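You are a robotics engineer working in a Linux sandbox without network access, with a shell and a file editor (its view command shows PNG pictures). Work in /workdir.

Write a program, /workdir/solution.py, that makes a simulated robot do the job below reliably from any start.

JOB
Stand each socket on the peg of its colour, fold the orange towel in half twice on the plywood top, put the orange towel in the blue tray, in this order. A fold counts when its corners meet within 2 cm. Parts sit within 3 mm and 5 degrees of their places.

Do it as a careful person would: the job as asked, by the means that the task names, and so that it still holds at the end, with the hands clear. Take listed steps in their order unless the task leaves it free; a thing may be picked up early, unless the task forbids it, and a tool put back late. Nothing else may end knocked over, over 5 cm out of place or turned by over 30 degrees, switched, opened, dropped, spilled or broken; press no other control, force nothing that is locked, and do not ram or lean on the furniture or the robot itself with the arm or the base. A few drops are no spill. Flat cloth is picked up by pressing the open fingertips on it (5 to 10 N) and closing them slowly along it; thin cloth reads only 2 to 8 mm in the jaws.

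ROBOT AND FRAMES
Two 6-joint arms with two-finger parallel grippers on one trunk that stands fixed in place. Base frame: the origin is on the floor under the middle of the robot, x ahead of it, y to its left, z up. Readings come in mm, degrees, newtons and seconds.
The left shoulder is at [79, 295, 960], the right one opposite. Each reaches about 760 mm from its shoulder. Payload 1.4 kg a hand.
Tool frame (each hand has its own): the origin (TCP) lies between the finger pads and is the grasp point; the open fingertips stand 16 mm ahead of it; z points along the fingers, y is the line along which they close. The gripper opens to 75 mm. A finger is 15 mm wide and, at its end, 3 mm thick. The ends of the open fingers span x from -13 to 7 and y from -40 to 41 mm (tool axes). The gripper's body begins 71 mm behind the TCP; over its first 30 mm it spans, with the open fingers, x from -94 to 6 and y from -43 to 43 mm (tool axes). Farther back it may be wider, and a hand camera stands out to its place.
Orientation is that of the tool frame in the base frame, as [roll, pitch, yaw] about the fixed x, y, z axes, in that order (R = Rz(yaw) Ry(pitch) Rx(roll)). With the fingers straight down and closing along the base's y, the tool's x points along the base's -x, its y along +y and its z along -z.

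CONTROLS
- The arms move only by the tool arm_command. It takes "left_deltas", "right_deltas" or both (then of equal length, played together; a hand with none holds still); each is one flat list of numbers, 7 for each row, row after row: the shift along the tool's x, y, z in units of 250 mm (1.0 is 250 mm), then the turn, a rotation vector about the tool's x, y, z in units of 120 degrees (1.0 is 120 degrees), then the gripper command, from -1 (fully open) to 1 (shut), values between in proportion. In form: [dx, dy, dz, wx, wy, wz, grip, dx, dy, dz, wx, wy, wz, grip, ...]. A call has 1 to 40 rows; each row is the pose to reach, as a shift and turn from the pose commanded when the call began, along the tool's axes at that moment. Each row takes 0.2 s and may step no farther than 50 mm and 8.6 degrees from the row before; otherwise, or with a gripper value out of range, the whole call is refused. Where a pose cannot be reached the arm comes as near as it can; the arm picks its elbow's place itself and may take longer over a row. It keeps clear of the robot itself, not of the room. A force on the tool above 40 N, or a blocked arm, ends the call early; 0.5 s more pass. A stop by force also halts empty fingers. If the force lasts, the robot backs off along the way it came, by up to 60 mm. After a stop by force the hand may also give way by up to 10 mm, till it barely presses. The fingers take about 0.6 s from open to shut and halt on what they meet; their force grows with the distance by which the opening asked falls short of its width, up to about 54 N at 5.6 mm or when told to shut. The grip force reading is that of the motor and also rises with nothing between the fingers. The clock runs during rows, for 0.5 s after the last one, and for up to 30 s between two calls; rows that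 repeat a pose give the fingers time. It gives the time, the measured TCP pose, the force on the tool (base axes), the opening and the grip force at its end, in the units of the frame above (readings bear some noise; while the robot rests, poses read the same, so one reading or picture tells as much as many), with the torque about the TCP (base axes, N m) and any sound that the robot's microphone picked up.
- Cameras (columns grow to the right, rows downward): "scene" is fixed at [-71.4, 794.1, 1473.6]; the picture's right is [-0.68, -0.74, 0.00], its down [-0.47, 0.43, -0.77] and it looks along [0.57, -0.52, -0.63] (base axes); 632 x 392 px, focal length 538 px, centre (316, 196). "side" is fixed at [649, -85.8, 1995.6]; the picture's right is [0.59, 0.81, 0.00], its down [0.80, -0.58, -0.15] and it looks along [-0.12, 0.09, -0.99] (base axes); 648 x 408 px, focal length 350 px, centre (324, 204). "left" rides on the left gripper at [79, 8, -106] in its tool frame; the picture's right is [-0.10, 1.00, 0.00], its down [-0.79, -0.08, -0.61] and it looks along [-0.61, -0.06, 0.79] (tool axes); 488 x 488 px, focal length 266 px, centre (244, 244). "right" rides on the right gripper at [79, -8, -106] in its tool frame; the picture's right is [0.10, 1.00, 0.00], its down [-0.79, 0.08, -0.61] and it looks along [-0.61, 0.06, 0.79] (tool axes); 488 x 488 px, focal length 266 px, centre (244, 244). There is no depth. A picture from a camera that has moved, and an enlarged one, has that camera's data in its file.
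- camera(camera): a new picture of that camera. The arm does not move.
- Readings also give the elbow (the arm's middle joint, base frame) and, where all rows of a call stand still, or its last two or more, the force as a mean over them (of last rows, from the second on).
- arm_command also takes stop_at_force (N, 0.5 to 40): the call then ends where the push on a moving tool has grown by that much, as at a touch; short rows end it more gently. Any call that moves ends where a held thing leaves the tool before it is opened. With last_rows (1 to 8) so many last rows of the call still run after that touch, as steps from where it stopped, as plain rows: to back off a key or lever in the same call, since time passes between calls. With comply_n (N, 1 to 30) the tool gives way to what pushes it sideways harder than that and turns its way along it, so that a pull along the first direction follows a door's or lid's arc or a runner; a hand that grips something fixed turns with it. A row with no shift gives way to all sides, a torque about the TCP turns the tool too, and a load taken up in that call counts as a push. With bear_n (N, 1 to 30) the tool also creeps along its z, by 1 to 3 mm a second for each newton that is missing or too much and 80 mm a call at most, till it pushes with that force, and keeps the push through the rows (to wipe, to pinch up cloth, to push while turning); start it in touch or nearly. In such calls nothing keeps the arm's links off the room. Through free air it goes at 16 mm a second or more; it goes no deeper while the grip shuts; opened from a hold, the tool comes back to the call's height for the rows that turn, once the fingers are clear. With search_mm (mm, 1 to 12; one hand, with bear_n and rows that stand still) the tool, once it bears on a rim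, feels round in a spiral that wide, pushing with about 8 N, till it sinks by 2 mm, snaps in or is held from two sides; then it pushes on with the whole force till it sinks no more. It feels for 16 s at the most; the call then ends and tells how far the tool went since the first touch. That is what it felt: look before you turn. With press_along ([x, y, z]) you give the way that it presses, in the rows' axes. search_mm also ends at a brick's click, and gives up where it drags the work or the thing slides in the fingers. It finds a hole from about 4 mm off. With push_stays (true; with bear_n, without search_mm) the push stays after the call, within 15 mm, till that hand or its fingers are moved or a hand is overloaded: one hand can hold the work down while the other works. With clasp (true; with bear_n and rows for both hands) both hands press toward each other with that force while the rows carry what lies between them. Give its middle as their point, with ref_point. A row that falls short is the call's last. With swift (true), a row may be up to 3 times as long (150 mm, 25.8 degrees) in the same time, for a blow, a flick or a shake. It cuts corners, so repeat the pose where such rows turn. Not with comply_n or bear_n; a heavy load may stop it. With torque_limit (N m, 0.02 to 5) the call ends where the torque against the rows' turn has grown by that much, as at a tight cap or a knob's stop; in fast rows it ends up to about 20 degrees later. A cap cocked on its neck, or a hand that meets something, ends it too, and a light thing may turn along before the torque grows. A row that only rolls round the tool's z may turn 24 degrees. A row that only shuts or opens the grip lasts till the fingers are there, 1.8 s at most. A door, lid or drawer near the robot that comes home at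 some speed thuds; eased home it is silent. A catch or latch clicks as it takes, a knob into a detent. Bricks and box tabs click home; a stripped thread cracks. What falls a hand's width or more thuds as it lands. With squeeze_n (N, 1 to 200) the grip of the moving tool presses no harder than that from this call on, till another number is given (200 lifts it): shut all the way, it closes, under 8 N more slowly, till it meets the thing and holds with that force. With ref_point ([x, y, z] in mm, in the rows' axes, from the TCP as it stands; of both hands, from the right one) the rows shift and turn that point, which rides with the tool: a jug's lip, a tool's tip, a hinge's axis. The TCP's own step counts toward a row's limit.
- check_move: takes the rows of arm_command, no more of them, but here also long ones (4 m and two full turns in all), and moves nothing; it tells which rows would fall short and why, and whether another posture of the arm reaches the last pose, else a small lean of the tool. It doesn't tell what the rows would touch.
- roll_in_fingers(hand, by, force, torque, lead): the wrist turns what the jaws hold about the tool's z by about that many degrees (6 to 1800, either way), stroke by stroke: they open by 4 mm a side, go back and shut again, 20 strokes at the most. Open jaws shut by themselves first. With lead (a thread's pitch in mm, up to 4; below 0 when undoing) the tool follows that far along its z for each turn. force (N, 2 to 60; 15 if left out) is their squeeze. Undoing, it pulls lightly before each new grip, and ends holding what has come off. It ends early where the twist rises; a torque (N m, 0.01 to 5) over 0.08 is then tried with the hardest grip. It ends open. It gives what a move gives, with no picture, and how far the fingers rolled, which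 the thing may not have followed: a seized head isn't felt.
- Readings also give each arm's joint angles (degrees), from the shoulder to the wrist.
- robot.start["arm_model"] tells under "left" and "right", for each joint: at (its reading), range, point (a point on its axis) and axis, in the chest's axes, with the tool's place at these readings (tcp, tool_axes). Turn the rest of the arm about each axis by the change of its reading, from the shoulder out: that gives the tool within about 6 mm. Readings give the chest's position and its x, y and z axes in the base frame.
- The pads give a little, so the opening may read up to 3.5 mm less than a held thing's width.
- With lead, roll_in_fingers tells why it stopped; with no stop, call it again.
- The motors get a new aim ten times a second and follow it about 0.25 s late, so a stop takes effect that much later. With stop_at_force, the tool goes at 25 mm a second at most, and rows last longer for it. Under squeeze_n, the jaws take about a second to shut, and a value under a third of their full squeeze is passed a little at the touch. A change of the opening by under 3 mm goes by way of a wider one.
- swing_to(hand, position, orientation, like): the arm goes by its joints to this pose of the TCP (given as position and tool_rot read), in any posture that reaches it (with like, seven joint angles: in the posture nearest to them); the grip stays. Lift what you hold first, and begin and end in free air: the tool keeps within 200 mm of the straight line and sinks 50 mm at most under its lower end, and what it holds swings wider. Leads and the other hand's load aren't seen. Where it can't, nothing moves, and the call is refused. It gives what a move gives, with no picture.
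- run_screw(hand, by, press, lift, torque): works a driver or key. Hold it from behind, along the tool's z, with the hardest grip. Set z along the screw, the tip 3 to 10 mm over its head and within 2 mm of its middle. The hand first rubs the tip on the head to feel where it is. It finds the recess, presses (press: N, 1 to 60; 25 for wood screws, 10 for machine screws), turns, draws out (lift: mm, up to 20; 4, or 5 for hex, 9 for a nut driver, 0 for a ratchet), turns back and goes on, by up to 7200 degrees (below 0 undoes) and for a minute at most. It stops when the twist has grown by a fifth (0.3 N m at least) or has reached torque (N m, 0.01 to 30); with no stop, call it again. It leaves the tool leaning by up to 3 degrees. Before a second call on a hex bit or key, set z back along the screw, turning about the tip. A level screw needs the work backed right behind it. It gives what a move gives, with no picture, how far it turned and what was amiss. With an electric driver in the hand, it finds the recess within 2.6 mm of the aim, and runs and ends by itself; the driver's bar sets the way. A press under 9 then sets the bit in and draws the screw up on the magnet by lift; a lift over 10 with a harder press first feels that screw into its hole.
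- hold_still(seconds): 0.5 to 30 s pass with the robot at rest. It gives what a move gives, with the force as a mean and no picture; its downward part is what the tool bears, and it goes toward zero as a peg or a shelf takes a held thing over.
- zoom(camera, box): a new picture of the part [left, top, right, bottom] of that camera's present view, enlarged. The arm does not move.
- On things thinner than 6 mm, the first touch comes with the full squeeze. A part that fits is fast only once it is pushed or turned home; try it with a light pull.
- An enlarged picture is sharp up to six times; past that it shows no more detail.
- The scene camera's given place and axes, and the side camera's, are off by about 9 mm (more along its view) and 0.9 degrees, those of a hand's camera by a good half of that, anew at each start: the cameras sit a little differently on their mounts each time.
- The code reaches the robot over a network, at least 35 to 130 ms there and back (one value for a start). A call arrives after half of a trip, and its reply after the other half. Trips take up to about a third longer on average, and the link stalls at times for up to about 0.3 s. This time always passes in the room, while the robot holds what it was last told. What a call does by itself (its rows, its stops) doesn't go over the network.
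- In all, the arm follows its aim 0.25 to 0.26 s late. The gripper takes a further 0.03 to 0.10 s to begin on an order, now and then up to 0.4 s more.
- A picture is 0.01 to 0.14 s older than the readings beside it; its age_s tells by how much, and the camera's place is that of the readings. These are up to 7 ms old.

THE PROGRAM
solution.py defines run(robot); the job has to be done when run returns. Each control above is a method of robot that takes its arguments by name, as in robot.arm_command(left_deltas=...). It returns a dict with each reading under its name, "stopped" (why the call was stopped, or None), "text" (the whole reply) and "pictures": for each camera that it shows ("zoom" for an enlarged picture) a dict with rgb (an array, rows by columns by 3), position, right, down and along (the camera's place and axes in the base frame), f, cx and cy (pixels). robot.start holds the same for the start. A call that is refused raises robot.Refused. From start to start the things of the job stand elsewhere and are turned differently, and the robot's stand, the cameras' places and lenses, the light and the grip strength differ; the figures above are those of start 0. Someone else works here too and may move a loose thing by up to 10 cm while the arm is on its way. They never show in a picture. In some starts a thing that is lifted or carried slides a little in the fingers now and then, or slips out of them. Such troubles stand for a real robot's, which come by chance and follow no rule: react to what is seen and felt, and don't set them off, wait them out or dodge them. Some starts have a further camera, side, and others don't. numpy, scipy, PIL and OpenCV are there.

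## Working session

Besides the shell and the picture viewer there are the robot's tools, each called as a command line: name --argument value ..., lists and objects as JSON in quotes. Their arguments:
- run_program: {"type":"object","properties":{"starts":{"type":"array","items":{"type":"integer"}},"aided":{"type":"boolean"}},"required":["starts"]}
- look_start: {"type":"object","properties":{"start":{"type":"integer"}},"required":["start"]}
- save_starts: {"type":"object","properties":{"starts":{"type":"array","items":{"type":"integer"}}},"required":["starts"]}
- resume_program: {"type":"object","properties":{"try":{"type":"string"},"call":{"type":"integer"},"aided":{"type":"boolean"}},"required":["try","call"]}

Start 0 reads:
t: 0.0
left_position: [326.5, 222.2, 984.0]
left_tool_rot: [-179.2, 0.5, 179.9]
left_ft_force: [-0.4, 0.5, -0.7]
left_torque: [0.0, 0.04, 0.0]
left_gripper_width: 74.9
left_grip_force: 0.0
left_joint angles: [13.7, 9.8, 0.0, 93.0, 76.6, 89.4, 13.6]
left_elbow: [123.0, 285.0, 1219.9]
right_position: [274.5, -25.8, 959.2]
right_tool_rot: [179.9, 1.1, -179.8]
right_ft_force: [0.3, 0.1, -0.3]
right_torque: [0.01, -0.01, -0.01]
right_gripper_width: 74.9
right_grip_force: 0.1
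right_joint angles: [47.0, 22.5, 0.0, 82.0, 74.6, 90.7, 46.8]
right_elbow: [143.1, -211.3, 1204.0]
chest position: [0.1, -0.0, 960.0]
chest axes: [[1.0, -0.0002, 0.0], [0.0002, 1.0, 0.0], [0.0, 0.0, 1.0]]
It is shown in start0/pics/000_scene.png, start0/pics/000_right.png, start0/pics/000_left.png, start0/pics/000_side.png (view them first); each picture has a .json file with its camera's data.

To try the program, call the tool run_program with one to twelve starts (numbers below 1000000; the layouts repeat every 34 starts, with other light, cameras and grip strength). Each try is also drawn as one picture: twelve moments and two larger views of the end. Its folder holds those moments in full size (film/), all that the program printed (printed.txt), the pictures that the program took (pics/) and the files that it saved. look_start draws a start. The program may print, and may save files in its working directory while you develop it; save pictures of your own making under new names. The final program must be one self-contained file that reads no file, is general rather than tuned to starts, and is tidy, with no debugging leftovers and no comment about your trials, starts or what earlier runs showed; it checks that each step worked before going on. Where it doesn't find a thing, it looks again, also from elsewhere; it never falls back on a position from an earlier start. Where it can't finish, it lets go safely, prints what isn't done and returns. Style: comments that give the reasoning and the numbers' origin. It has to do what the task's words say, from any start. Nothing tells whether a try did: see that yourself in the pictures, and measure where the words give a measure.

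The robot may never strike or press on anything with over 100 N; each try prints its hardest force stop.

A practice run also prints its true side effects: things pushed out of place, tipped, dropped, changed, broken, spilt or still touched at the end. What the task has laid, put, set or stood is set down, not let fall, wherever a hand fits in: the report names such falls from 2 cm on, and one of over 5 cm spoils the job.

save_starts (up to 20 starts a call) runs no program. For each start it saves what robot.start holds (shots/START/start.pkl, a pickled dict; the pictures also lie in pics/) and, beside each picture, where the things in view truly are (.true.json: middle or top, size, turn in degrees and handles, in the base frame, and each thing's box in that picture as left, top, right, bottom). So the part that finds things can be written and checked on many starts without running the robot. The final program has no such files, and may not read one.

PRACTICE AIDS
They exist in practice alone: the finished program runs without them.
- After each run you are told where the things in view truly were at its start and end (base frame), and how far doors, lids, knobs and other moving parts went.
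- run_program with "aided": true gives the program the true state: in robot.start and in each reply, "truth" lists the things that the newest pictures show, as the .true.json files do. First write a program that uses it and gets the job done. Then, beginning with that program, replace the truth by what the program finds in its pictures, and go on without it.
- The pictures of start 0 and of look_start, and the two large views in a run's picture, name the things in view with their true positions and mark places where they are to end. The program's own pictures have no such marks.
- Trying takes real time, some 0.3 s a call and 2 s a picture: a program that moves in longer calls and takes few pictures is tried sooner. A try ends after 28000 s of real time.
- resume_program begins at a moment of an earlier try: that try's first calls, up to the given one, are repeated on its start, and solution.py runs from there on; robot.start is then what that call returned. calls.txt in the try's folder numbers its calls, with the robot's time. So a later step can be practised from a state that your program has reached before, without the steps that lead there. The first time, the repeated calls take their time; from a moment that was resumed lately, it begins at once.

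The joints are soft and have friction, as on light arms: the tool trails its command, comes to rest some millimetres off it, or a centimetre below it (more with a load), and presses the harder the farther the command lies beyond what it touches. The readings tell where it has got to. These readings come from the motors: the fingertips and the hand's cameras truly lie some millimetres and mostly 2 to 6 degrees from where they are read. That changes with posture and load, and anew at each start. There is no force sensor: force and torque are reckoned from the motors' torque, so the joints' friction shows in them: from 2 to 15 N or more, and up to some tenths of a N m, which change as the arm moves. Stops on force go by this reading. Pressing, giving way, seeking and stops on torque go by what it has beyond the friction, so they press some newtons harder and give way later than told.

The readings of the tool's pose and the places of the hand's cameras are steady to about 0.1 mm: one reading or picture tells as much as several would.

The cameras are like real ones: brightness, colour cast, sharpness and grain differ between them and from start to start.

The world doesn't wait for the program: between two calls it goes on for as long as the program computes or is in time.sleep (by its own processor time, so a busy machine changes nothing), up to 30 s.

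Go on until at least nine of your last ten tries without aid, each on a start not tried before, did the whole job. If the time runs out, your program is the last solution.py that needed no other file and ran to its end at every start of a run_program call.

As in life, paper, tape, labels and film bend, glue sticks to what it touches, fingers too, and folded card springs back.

```bash
cd /workdir; ls -laR . | head -50; cat start0/pics/*.json; nproc; free -g; python3 -c "import cv2, numpy, scipy; print(cv2.__version__, numpy.__version__, scipy.__version__)"
```

```text
.:
total 16
drwxr-xr-x  4 agent agent 4096 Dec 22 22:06 .
drwxr-xr-x 22 root  root  4096 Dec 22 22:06 ..
drwxr-xr-x  2 agent agent 4096 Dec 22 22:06 pics
drwxr-xr-x  3 agent agent 4096 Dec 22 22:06 start0

./pics:
total 8
drwxr-xr-x 2 agent agent 4096 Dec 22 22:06 .
drwxr-xr-x 4 agent agent 4096 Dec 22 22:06 ..

./start0:
total 12
drwxr-xr-x 3 agent agent 4096 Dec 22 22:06 .
drwxr-xr-x 4 agent agent 4096 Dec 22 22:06 ..
drwxr-xr-x 2 agent agent 4096 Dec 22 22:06 pics

./start0/pics:
total 1436
drwxr-xr-x 2 agent agent   4096 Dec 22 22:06 .
drwxr-xr-x 3 agent agent   4096 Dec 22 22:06 ..
-rw-r--r-- 1 agent agent    197 Jan  1  1970 000_left.json
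-rw-r--r-- 1 agent agent 357392 Jan  1  1970 000_left.png
-rw-r--r-- 1 agent agent    195 Jan  1  1970 000_right.json
-rw-r--r-- 1 agent agent 340559 Jan  1  1970 000_right.png
-rw-r--r-- 1 agent agent    195 Jan  1  1970 000_scene.json
-rw-r--r-- 1 agent agent 375012 Jan  1  1970 000_scene.png
-rw-r--r-- 1 agent agent    193 Jan  1  1970 000_side.json
-rw-r--r-- 1 agent agent 364407 Jan  1  1970 000_side.png
{"position": [245.6, 231.3, 1088.9], "right": [0.0999, 0.9949, -0.0129], "down": [0.7818, -0.0705, 0.6196], "along": [0.6155, -0.072, -0.7848], "f": 266.1, "cx": 244.0, "cy": 244.0, "age_s": 0.037}{"position": [193.0, -34.6, 1064.5], "right": [-0.1002, 0.9949, 0.0002], "down": [0.7759, 0.078, 0.6261], "along": [0.6229, 0.0629, -0.7797], "f": 266.1, "cx": 244.0, "cy": 244.0, "age_s": 0.033}{"position": [-71.4, 794.1, 1473.6], "right": [-0.6769, -0.7361, 0.0], "down": [-0.466, 0.4286, -0.774], "along": [0.5697, -0.5239, -0.6332], "f": 538.5, "cx": 316.0, "cy": 196.0, "age_s": 0.096}{"position": [649.0, -85.8, 1995.6], "right": [0.5896, 0.8077, 0.0], "down": [0.798, -0.5825, -0.1547], "along": [-0.1249, 0.0912, -0.988], "f": 350.1, "cx": 324.0, "cy": 204.0, "age_s": 0.067}2
               total        used        free      shared  buff/cache   available
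Mem:               3           0           3           0           0           3
Swap:              0           0           0
4.12.0 2.3.5 1.16.1
```

View /workdir/start0/pics/000_scene.png

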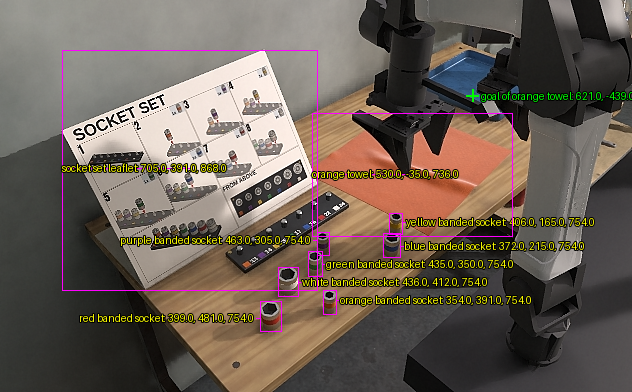

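View /workdir/start0/pics/000_side.png

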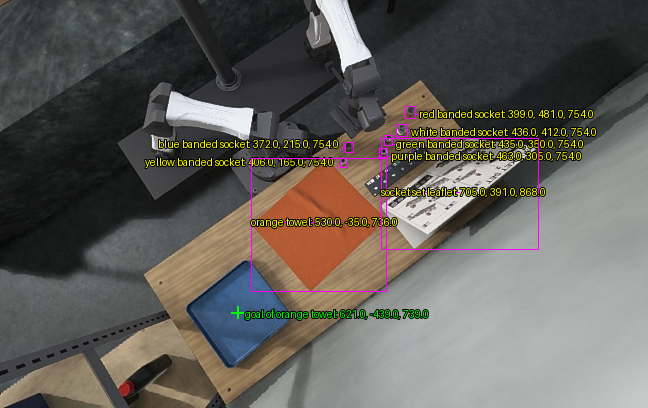

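View /workdir/start0/pics/000_left.png

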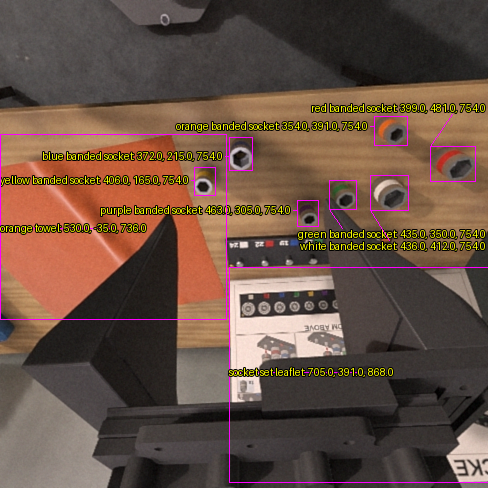

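View /workdir/start0/pics/000_right.png

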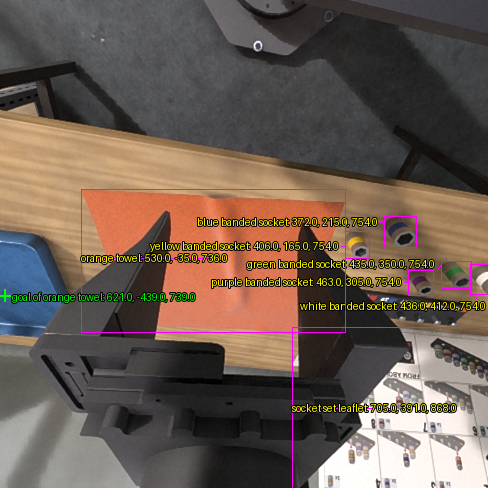

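save_starts --starts '[0,1,2,3,4,5,6,7,8,9,10,11,12,13,14,15,16,17,18,19]'

```text
shots/0: start.pkl, pics/000_scene.true.json, pics/000_right.true.json, pics/000_left.true.json, pics/000_side.true.json
shots/1: start.pkl, pics/000_scene.true.json, pics/000_right.true.json, pics/000_left.true.json, pics/000_side.true.json
shots/2: start.pkl, pics/000_scene.true.json, pics/000_right.true.json, pics/000_left.true.json, pics/000_side.true.json
shots/3: start.pkl, pics/000_scene.true.json, pics/000_right.true.json, pics/000_left.true.json, pics/000_side.true.json
shots/4: start.pkl, pics/000_scene.true.json, pics/000_right.true.json, pics/000_left.true.json, pics/000_side.true.json
shots/5: start.pkl, pics/000_scene.true.json, pics/000_right.true.json, pics/000_left.true.json, pics/000_side.true.json
shots/6: start.pkl, pics/000_scene.true.json, pics/000_right.true.json, pics/000_left.true.json, pics/000_side.true.json
shots/7: start.pkl, pics/000_scene.true.json, pics/000_right.true.json, pics/000_left.true.json, pics/000_side.true.json
shots/8: start.pkl, pics/000_scene.true.json, pics/000_right.true.json, pics/000_left.true.json, pics/000_side.true.json
shots/9: start.pkl, pics/000_scene.true.json, pics/000_right.true.json, pics/000_left.true.json, pics/000_side.true.json
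shots/10: start.pkl, pics/000_scene.true.json, pics/000_right.true.json, pics/000_left.true.json, pics/000_side.true.json
shots/11: start.pkl, pics/000_scene.true.json, pics/000_right.true.json, pics/000_left.true.json, pics/000_side.true.json
shots/12: start.pkl, pics/000_scene.true.json, pics/000_right.true.json, pics/000_left.true.json, pics/000_side.true.json
shots/13: start.pkl, pics/000_scene.true.json, pics/000_right.true.json, pics/000_left.true.json, pics/000_side.true.json
shots/14: start.pkl, pics/000_scene.true.json, pics/000_right.true.json, pics/000_left.true.json, pics/000_side.true.json
shots/15: start.pkl, pics/000_scene.true.json, pics/000_right.true.json, pics/000_left.true.json, pics/000_side.true.json
shots/16: start.pkl, pics/000_scene.true.json, pics/000_right.true.json, pics/000_left.true.json, pics/000_side.true.json
shots/17: start.pkl, pics/000_scene.true.json, pics/000_right.true.json, pics/000_left.true.json, pics/000_side.true.json
shots/18: start.pkl, pics/000_scene.true.json, pics/000_right.true.json, pics/000_left.true.json, pics/000_side.true.json
shots/19: start.pkl, pics/000_scene.true.json, pics/000_right.true.json, pics/000_left.true.json, pics/000_side.true.json
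```

```bash
cd /workdir; ls -R shots/0 shots/1; cat shots/0/pics/000_scene.true.json; echo; cat shots/0/pics/000_side.true.json; python3 -c "
import pickle
s=pickle.load(open('shots/0/start.pkl','rb'))
for k,v in s.items():
    if k=='pictures':
        for c,p in v.items(): print(c,{kk:(vv.shape if kk=='rgb' else vv) for kk,vv in p.items()})
    else: print(k,':',v)
"
```

```text
shots/0:
pics
start.pkl

shots/0/pics:
000_left.json
000_left.png
000_left.true.json
000_right.json
000_right.png
000_right.true.json
000_scene.json
000_scene.png
000_scene.true.json
000_side.json
000_side.png
000_side.true.json

shots/1:
pics
start.pkl

shots/1/pics:
000_left.json
000_left.png
000_left.true.json
000_right.json
000_right.png
000_right.true.json
000_scene.json
000_scene.png
000_scene.true.json
000_side.json
000_side.png
000_side.true.json
{"time_s": 0.0, "things": [{"name": "orange banded socket", "centre": [354.0, 391.0, 754.0], "size": [22.0, 21.0, 38.0], "yaw": 40.0, "tilt": 0, "foot_top_z": [735.0, 773.0], "box": [323, 290, 336, 314]}, {"name": "purple banded socket", "centre": [463.0, 305.0, 754.0], "size": [22.0, 21.0, 38.0], "yaw": -70.0, "tilt": 0, "foot_top_z": [735.0, 773.0], "box": [317, 232, 329, 255]}, {"name": "yellow banded socket", "centre": [406.0, 165.0, 754.0], "size": [23.0, 22.0, 38.0], "yaw": 175.0, "tilt": 0, "foot_top_z": [735.0, 773.0], "box": [389, 213, 402, 234]}, {"name": "green banded socket", "centre": [435.0, 350.0, 754.0], "size": [24.0, 23.0, 38.0], "yaw": -17.0, "tilt": 0, "foot_top_z": [735.0, 773.0], "box": [308, 251, 322, 276]}, {"name": "blue banded socket", "centre": [372.0, 215.0, 754.0], "size": [27.0, 26.0, 38.0], "yaw": 150.0, "tilt": 0, "foot_top_z": [735.0, 773.0], "box": [383, 233, 400, 257]}, {"name": "red banded socket", "centre":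 [399.0, 481.0, 754.0], "size": [31.0, 29.0, 38.0], "yaw": -172.0, "tilt": 0, "foot_top_z": [735.0, 773.0], "box": [260, 301, 281, 331]}, {"name": "white banded socket", "centre": [436.0, 412.0, 754.0], "size": [33.0, 32.0, 38.0], "yaw": -25.0, "tilt": 0, "foot_top_z": [735.0, 773.0], "box": [278, 267, 298, 296]}, {"name": "orange towel", "centre": [530.0, -35.0, 736.0], "corners": [[710.0, -200.0, 736.0], [664.0, 167.0, 736.0], [350.0, 129.0, 736.0], [395.0, -238.0, 736.0]], "top_z": 749.0, "own_corners": [[350.0, 129.0, 736.0], [395.0, -238.0, 736.0], [710.0, -200.0, 736.0], [664.0, 167.0, 736.0]], "lies_open": 0.99, "box": [312, 113, 512, 236]}, {"name": "plywood top", "top": [580.0, -20.0, 735.0], "size": [1240.0, 520.0], "yaw": -90.0}, {"name": "blue tray", "top": [621.0, -439.0, 739.0], "size": [256.0, 246.0], "yaw": -87.0}, {"name": "socket set leaflet", "centre": [705.0, 391.0, 868.0], "size": [420.0, 193.0, 265.0], "yaw": -89.0, "tilt": 0, "foot_top_z": [735.0, 1000.0], "box": [62, 50, 317, 290]}]}
{"time_s": 0.0, "things": [{"name": "orange banded socket", "centre": [354.0, 391.0, 754.0], "size": [22.0, 21.0, 38.0], "yaw": 40.0, "tilt": 0, "foot_top_z": [735.0, 773.0]}, {"name": "purple banded socket", "centre": [463.0, 305.0, 754.0], "size": [22.0, 21.0, 38.0], "yaw": -70.0, "tilt": 0, "foot_top_z": [735.0, 773.0], "box": [379, 148, 387, 157]}, {"name": "yellow banded socket", "centre": [406.0, 165.0, 754.0], "size": [23.0, 22.0, 38.0], "yaw": 175.0, "tilt": 0, "foot_top_z": [735.0, 773.0], "box": [340, 158, 347, 167]}, {"name": "green banded socket", "centre": [435.0, 350.0, 754.0], "size": [24.0, 23.0, 38.0], "yaw": -17.0, "tilt": 0, "foot_top_z": [735.0, 773.0], "box": [384, 135, 392, 145]}, {"name": "blue banded socket", "centre": [372.0, 215.0, 754.0], "size":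 [27.0, 26.0, 38.0], "yaw": 150.0, "tilt": 0, "foot_top_z": [735.0, 773.0], "box": [345, 142, 353, 152]}, {"name": "red banded socket", "centre": [399.0, 481.0, 754.0], "size": [31.0, 29.0, 38.0], "yaw": -172.0, "tilt": 0, "foot_top_z": [735.0, 773.0], "box": [405, 106, 415, 118]}, {"name": "white banded socket", "centre": [436.0, 412.0, 754.0], "size": [33.0, 32.0, 38.0], "yaw": -25.0, "tilt": 0, "foot_top_z": [735.0, 773.0], "box": [396, 124, 407, 136]}, {"name": "orange towel", "centre": [530.0, -35.0, 736.0], "corners": [[710.0, -200.0, 736.0], [664.0, 167.0, 736.0], [350.0, 129.0, 736.0], [395.0, -238.0, 736.0]], "top_z": 749.0, "own_corners": [[350.0, 129.0, 736.0], [395.0, -238.0, 736.0], [710.0, -200.0, 736.0], [664.0, 167.0, 736.0]], "lies_open": 0.99, "box": [251, 158, 386, 291]}, {"name": "plywood top", "top": [580.0, -20.0, 735.0], "size": [1240.0, 520.0], "yaw": -90.0}, {"name": "blue tray", "top": [621.0, -439.0, 739.0], "size": [256.0, 246.0], "yaw": -87.0}, {"name": "socket set leaflet", "centre": [705.0, 391.0, 868.0], "size": [420.0, 193.0, 265.0], "yaw": -89.0, "tilt": 0, "foot_top_z": [735.0, 1000.0], "box": [381, 138, 538, 249]}]}stopped : None
text : t: 0.0
left_position: [326.5, 222.2, 984.0]
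left_tool_rot: [-179.2, 0.5, 179.9]
left_ft_force: [-0.4, 0.5, -0.7]
left_torque: [0.0, 0.04, 0.0]
left_gripper_width: 74.9
left_grip_force: 0.0
left_joint angles: [13.7, 9.8, 0.0, 93.0, 76.6, 89.4, 13.6]
left_elbow: [123.0, 285.0, 1219.9]
right_position: [274.5, -25.8, 959.2]
right_tool_rot: [179.9, 1.1, -179.8]
right_ft_force: [0.3, 0.1, -0.3]
right_torque: [0.01, -0.01, -0.01]
right_gripper_width: 74.9
right_grip_force: 0.1
right_joint angles: [47.0, 22.5, 0.0, 82.0, 74.6, 90.7, 46.8]
right_elbow: [143.1, -211.3, 1204.0]
chest position: [0.1, -0.0, 960.0]
chest axes: [[1.0, -0.0002, 0.0], [0.0002, 1.0, 0.0], [0.0, 0.0, 1.0]]
t : 0.0
left_position : [326.5, 222.2, 984.0]
left_tool_rot : [-179.2, 0.5, 179.9]
left_ft_force : [-0.4, 0.5, -0.7]
left_torque : [0.0, 0.04, 0.0]
left_gripper_width : 74.9
left_grip_force : 0.0
left_joint angles : [13.7, 9.8, 0.0, 93.0, 76.6, 89.4, 13.6]
left_elbow : [123.0, 285.0, 1219.9]
right_position : [274.5, -25.8, 959.2]
right_tool_rot : [179.9, 1.1, -179.8]
right_ft_force : [0.3, 0.1, -0.3]
right_torque : [0.01, -0.01, -0.01]
right_gripper_width : 74.9
right_grip_force : 0.1
right_joint angles : [47.0, 22.5, 0.0, 82.0, 74.6, 90.7, 46.8]
right_elbow : [143.1, -211.3, 1204.0]
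chest position : [0.1, -0.0, 960.0]
chest axes : [[1.0, -0.0002, 0.0], [0.0002, 1.0, 0.0], [0.0, 0.0, 1.0]]
scene {'position': array([ -71.4,  794.1, 1473.6]), 'right': array([-0.6769, -0.7361,  0.    ]), 'down': array([-0.466 ,  0.4286, -0.774 ]), 'along': array([ 0.5697, -0.5239, -0.6332]), 'f': 538.5, 'cx': 316.0, 'cy': 196.0, 'age_s': 0.096, 'rgb': (392, 632, 3)}
right {'position': array([ 193. ,  -34.6, 1064.5]), 'right': array([-1.002e-01,  9.949e-01,  2.000e-04]), 'down': array([0.7759, 0.078 , 0.6261]), 'along': array([ 0.6229,  0.0629, -0.7797]), 'f': 266.1, 'cx': 244.0, 'cy': 244.0, 'age_s': 0.033, 'rgb': (488, 488, 3)}
left {'position': array([ 245.6,  231.3, 1088.9]), 'right': array([ 0.0999,  0.9949, -0.0129]), 'down': array([ 0.7818, -0.0705,  0.6196]), 'along': array([ 0.6155, -0.072 , -0.7848]), 'f': 266.1, 'cx': 244.0, 'cy': 244.0, 'age_s': 0.037, 'rgb': (488, 488, 3)}
side {'position': array([ 649. ,  -85.8, 1995.6]), 'right': array([0.5896, 0.8077, 0.    ]), 'down': array([ 0.798 , -0.5825, -0.1547]), 'along': array([-0.1249,  0.0912, -0.988 ]), 'f': 350.1, 'cx': 324.0, 'cy': 204.0, 'age_s': 0.067, 'rgb': (408, 648, 3)}
arm_model : {'left': {'at': [13.73, 9.78, 0.0, 92.95, 76.57, 89.35, 13.64], 'range': [[-148.0, 173.0], [-88.0, 118.0], [0.0, 0.0], [2.0, 175.0], [-88.0, 88.0], [2.0, 178.0], [-118.0, 118.0]], 'point': [[60.0, 300.0, -40.9], [79.4, 295.2, 0.0], [79.4, 295.2, 0.0], [123.0, 284.6, 260.2], [368.0, 224.7, 264.7], [407.2, 215.2, 191.2], [369.2, 224.0, 155.4]], 'axis': [[0.0, 0.0, -1.0], [0.2373, 0.9714, 0.0], [0.0, 0.0, 0.0], [0.2373, 0.9714, 0.0], [0.2373, 0.9714, 0.0], [0.9714, -0.2373, 0.0123], [-0.0092, 0.0139, 0.9999]], 'slides': [False, False, False, False, False, False, False], 'tcp': [326.4, 222.3, 24.0], 'tool_axes': [[-1.0, 0.0016,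 -0.0092], [0.0018, 0.9999, -0.0139], [0.0092, -0.0139, -0.9999]]}, 'right': {'at': [46.97, 22.54, 0.0, 82.02, 74.61, 90.7, 46.78], 'range': [[-148.0, 173.0], [-88.0, 118.0], [0.0, 0.0], [2.0, 175.0], [-88.0, 88.0], [2.0, 178.0], [-118.0, 118.0]], 'point': [[60.0, -300.0, -40.9], [73.6, -285.4, 0.0], [73.6, -285.4, 0.0], [142.7, -211.4, 243.8], [314.8, -27.0, 240.3], [342.5, 2.6, 166.9], [316.2, -26.2, 131.0]], 'axis': [[0.0, 0.0, 1.0], [-0.7311, 0.6823, 0.0], [0.0, 0.0, 0.0], [-0.7311, 0.6823, 0.0], [-0.7311, 0.6823, 0.0], [-0.6823, -0.731, -0.0144], [0.0188, 0.0022, -0.9998]], 'slides': [False, False, False, False, False, False, False], 'tcp': [274.6, -26.0, -0.8], 'tool_axes': [[-0.9998, -0.0032, -0.0188], [-0.0033, 1.0, 0.0021], [0.0188, 0.0022, -0.9998]]}}
```

save_starts --starts '[20,21,22,23,24,25,26,27,28,29,30,31,32,33]'

```text
shots/20: start.pkl, pics/000_scene.true.json, pics/000_right.true.json, pics/000_left.true.json, pics/000_side.true.json
shots/21: start.pkl, pics/000_scene.true.json, pics/000_right.true.json, pics/000_left.true.json, pics/000_side.true.json
shots/22: start.pkl, pics/000_scene.true.json, pics/000_right.true.json, pics/000_left.true.json, pics/000_side.true.json
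shots/23: start.pkl, pics/000_scene.true.json, pics/000_right.true.json, pics/000_left.true.json, pics/000_side.true.json
shots/24: start.pkl, pics/000_scene.true.json, pics/000_right.true.json, pics/000_left.true.json, pics/000_side.true.json
shots/25: start.pkl, pics/000_scene.true.json, pics/000_right.true.json, pics/000_left.true.json, pics/000_side.true.json
shots/26: start.pkl, pics/000_scene.true.json, pics/000_right.true.json, pics/000_left.true.json, pics/000_side.true.json
shots/27: start.pkl, pics/000_scene.true.json, pics/000_right.true.json, pics/000_left.true.json, pics/000_side.true.json
shots/28: start.pkl, pics/000_scene.true.json, pics/000_right.true.json, pics/000_left.true.json, pics/000_side.true.json
shots/29: start.pkl, pics/000_scene.true.json, pics/000_right.true.json, pics/000_left.true.json, pics/000_side.true.json
shots/30: start.pkl, pics/000_scene.true.json, pics/000_right.true.json, pics/000_left.true.json, pics/000_side.true.json
shots/31: start.pkl, pics/000_scene.true.json, pics/000_right.true.json, pics/000_left.true.json, pics/000_side.true.json
shots/32: start.pkl, pics/000_scene.true.json, pics/000_right.true.json, pics/000_left.true.json, pics/000_side.true.json
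shots/33: start.pkl, pics/000_scene.true.json, pics/000_right.true.json, pics/000_left.true.json, pics/000_side.true.json
```

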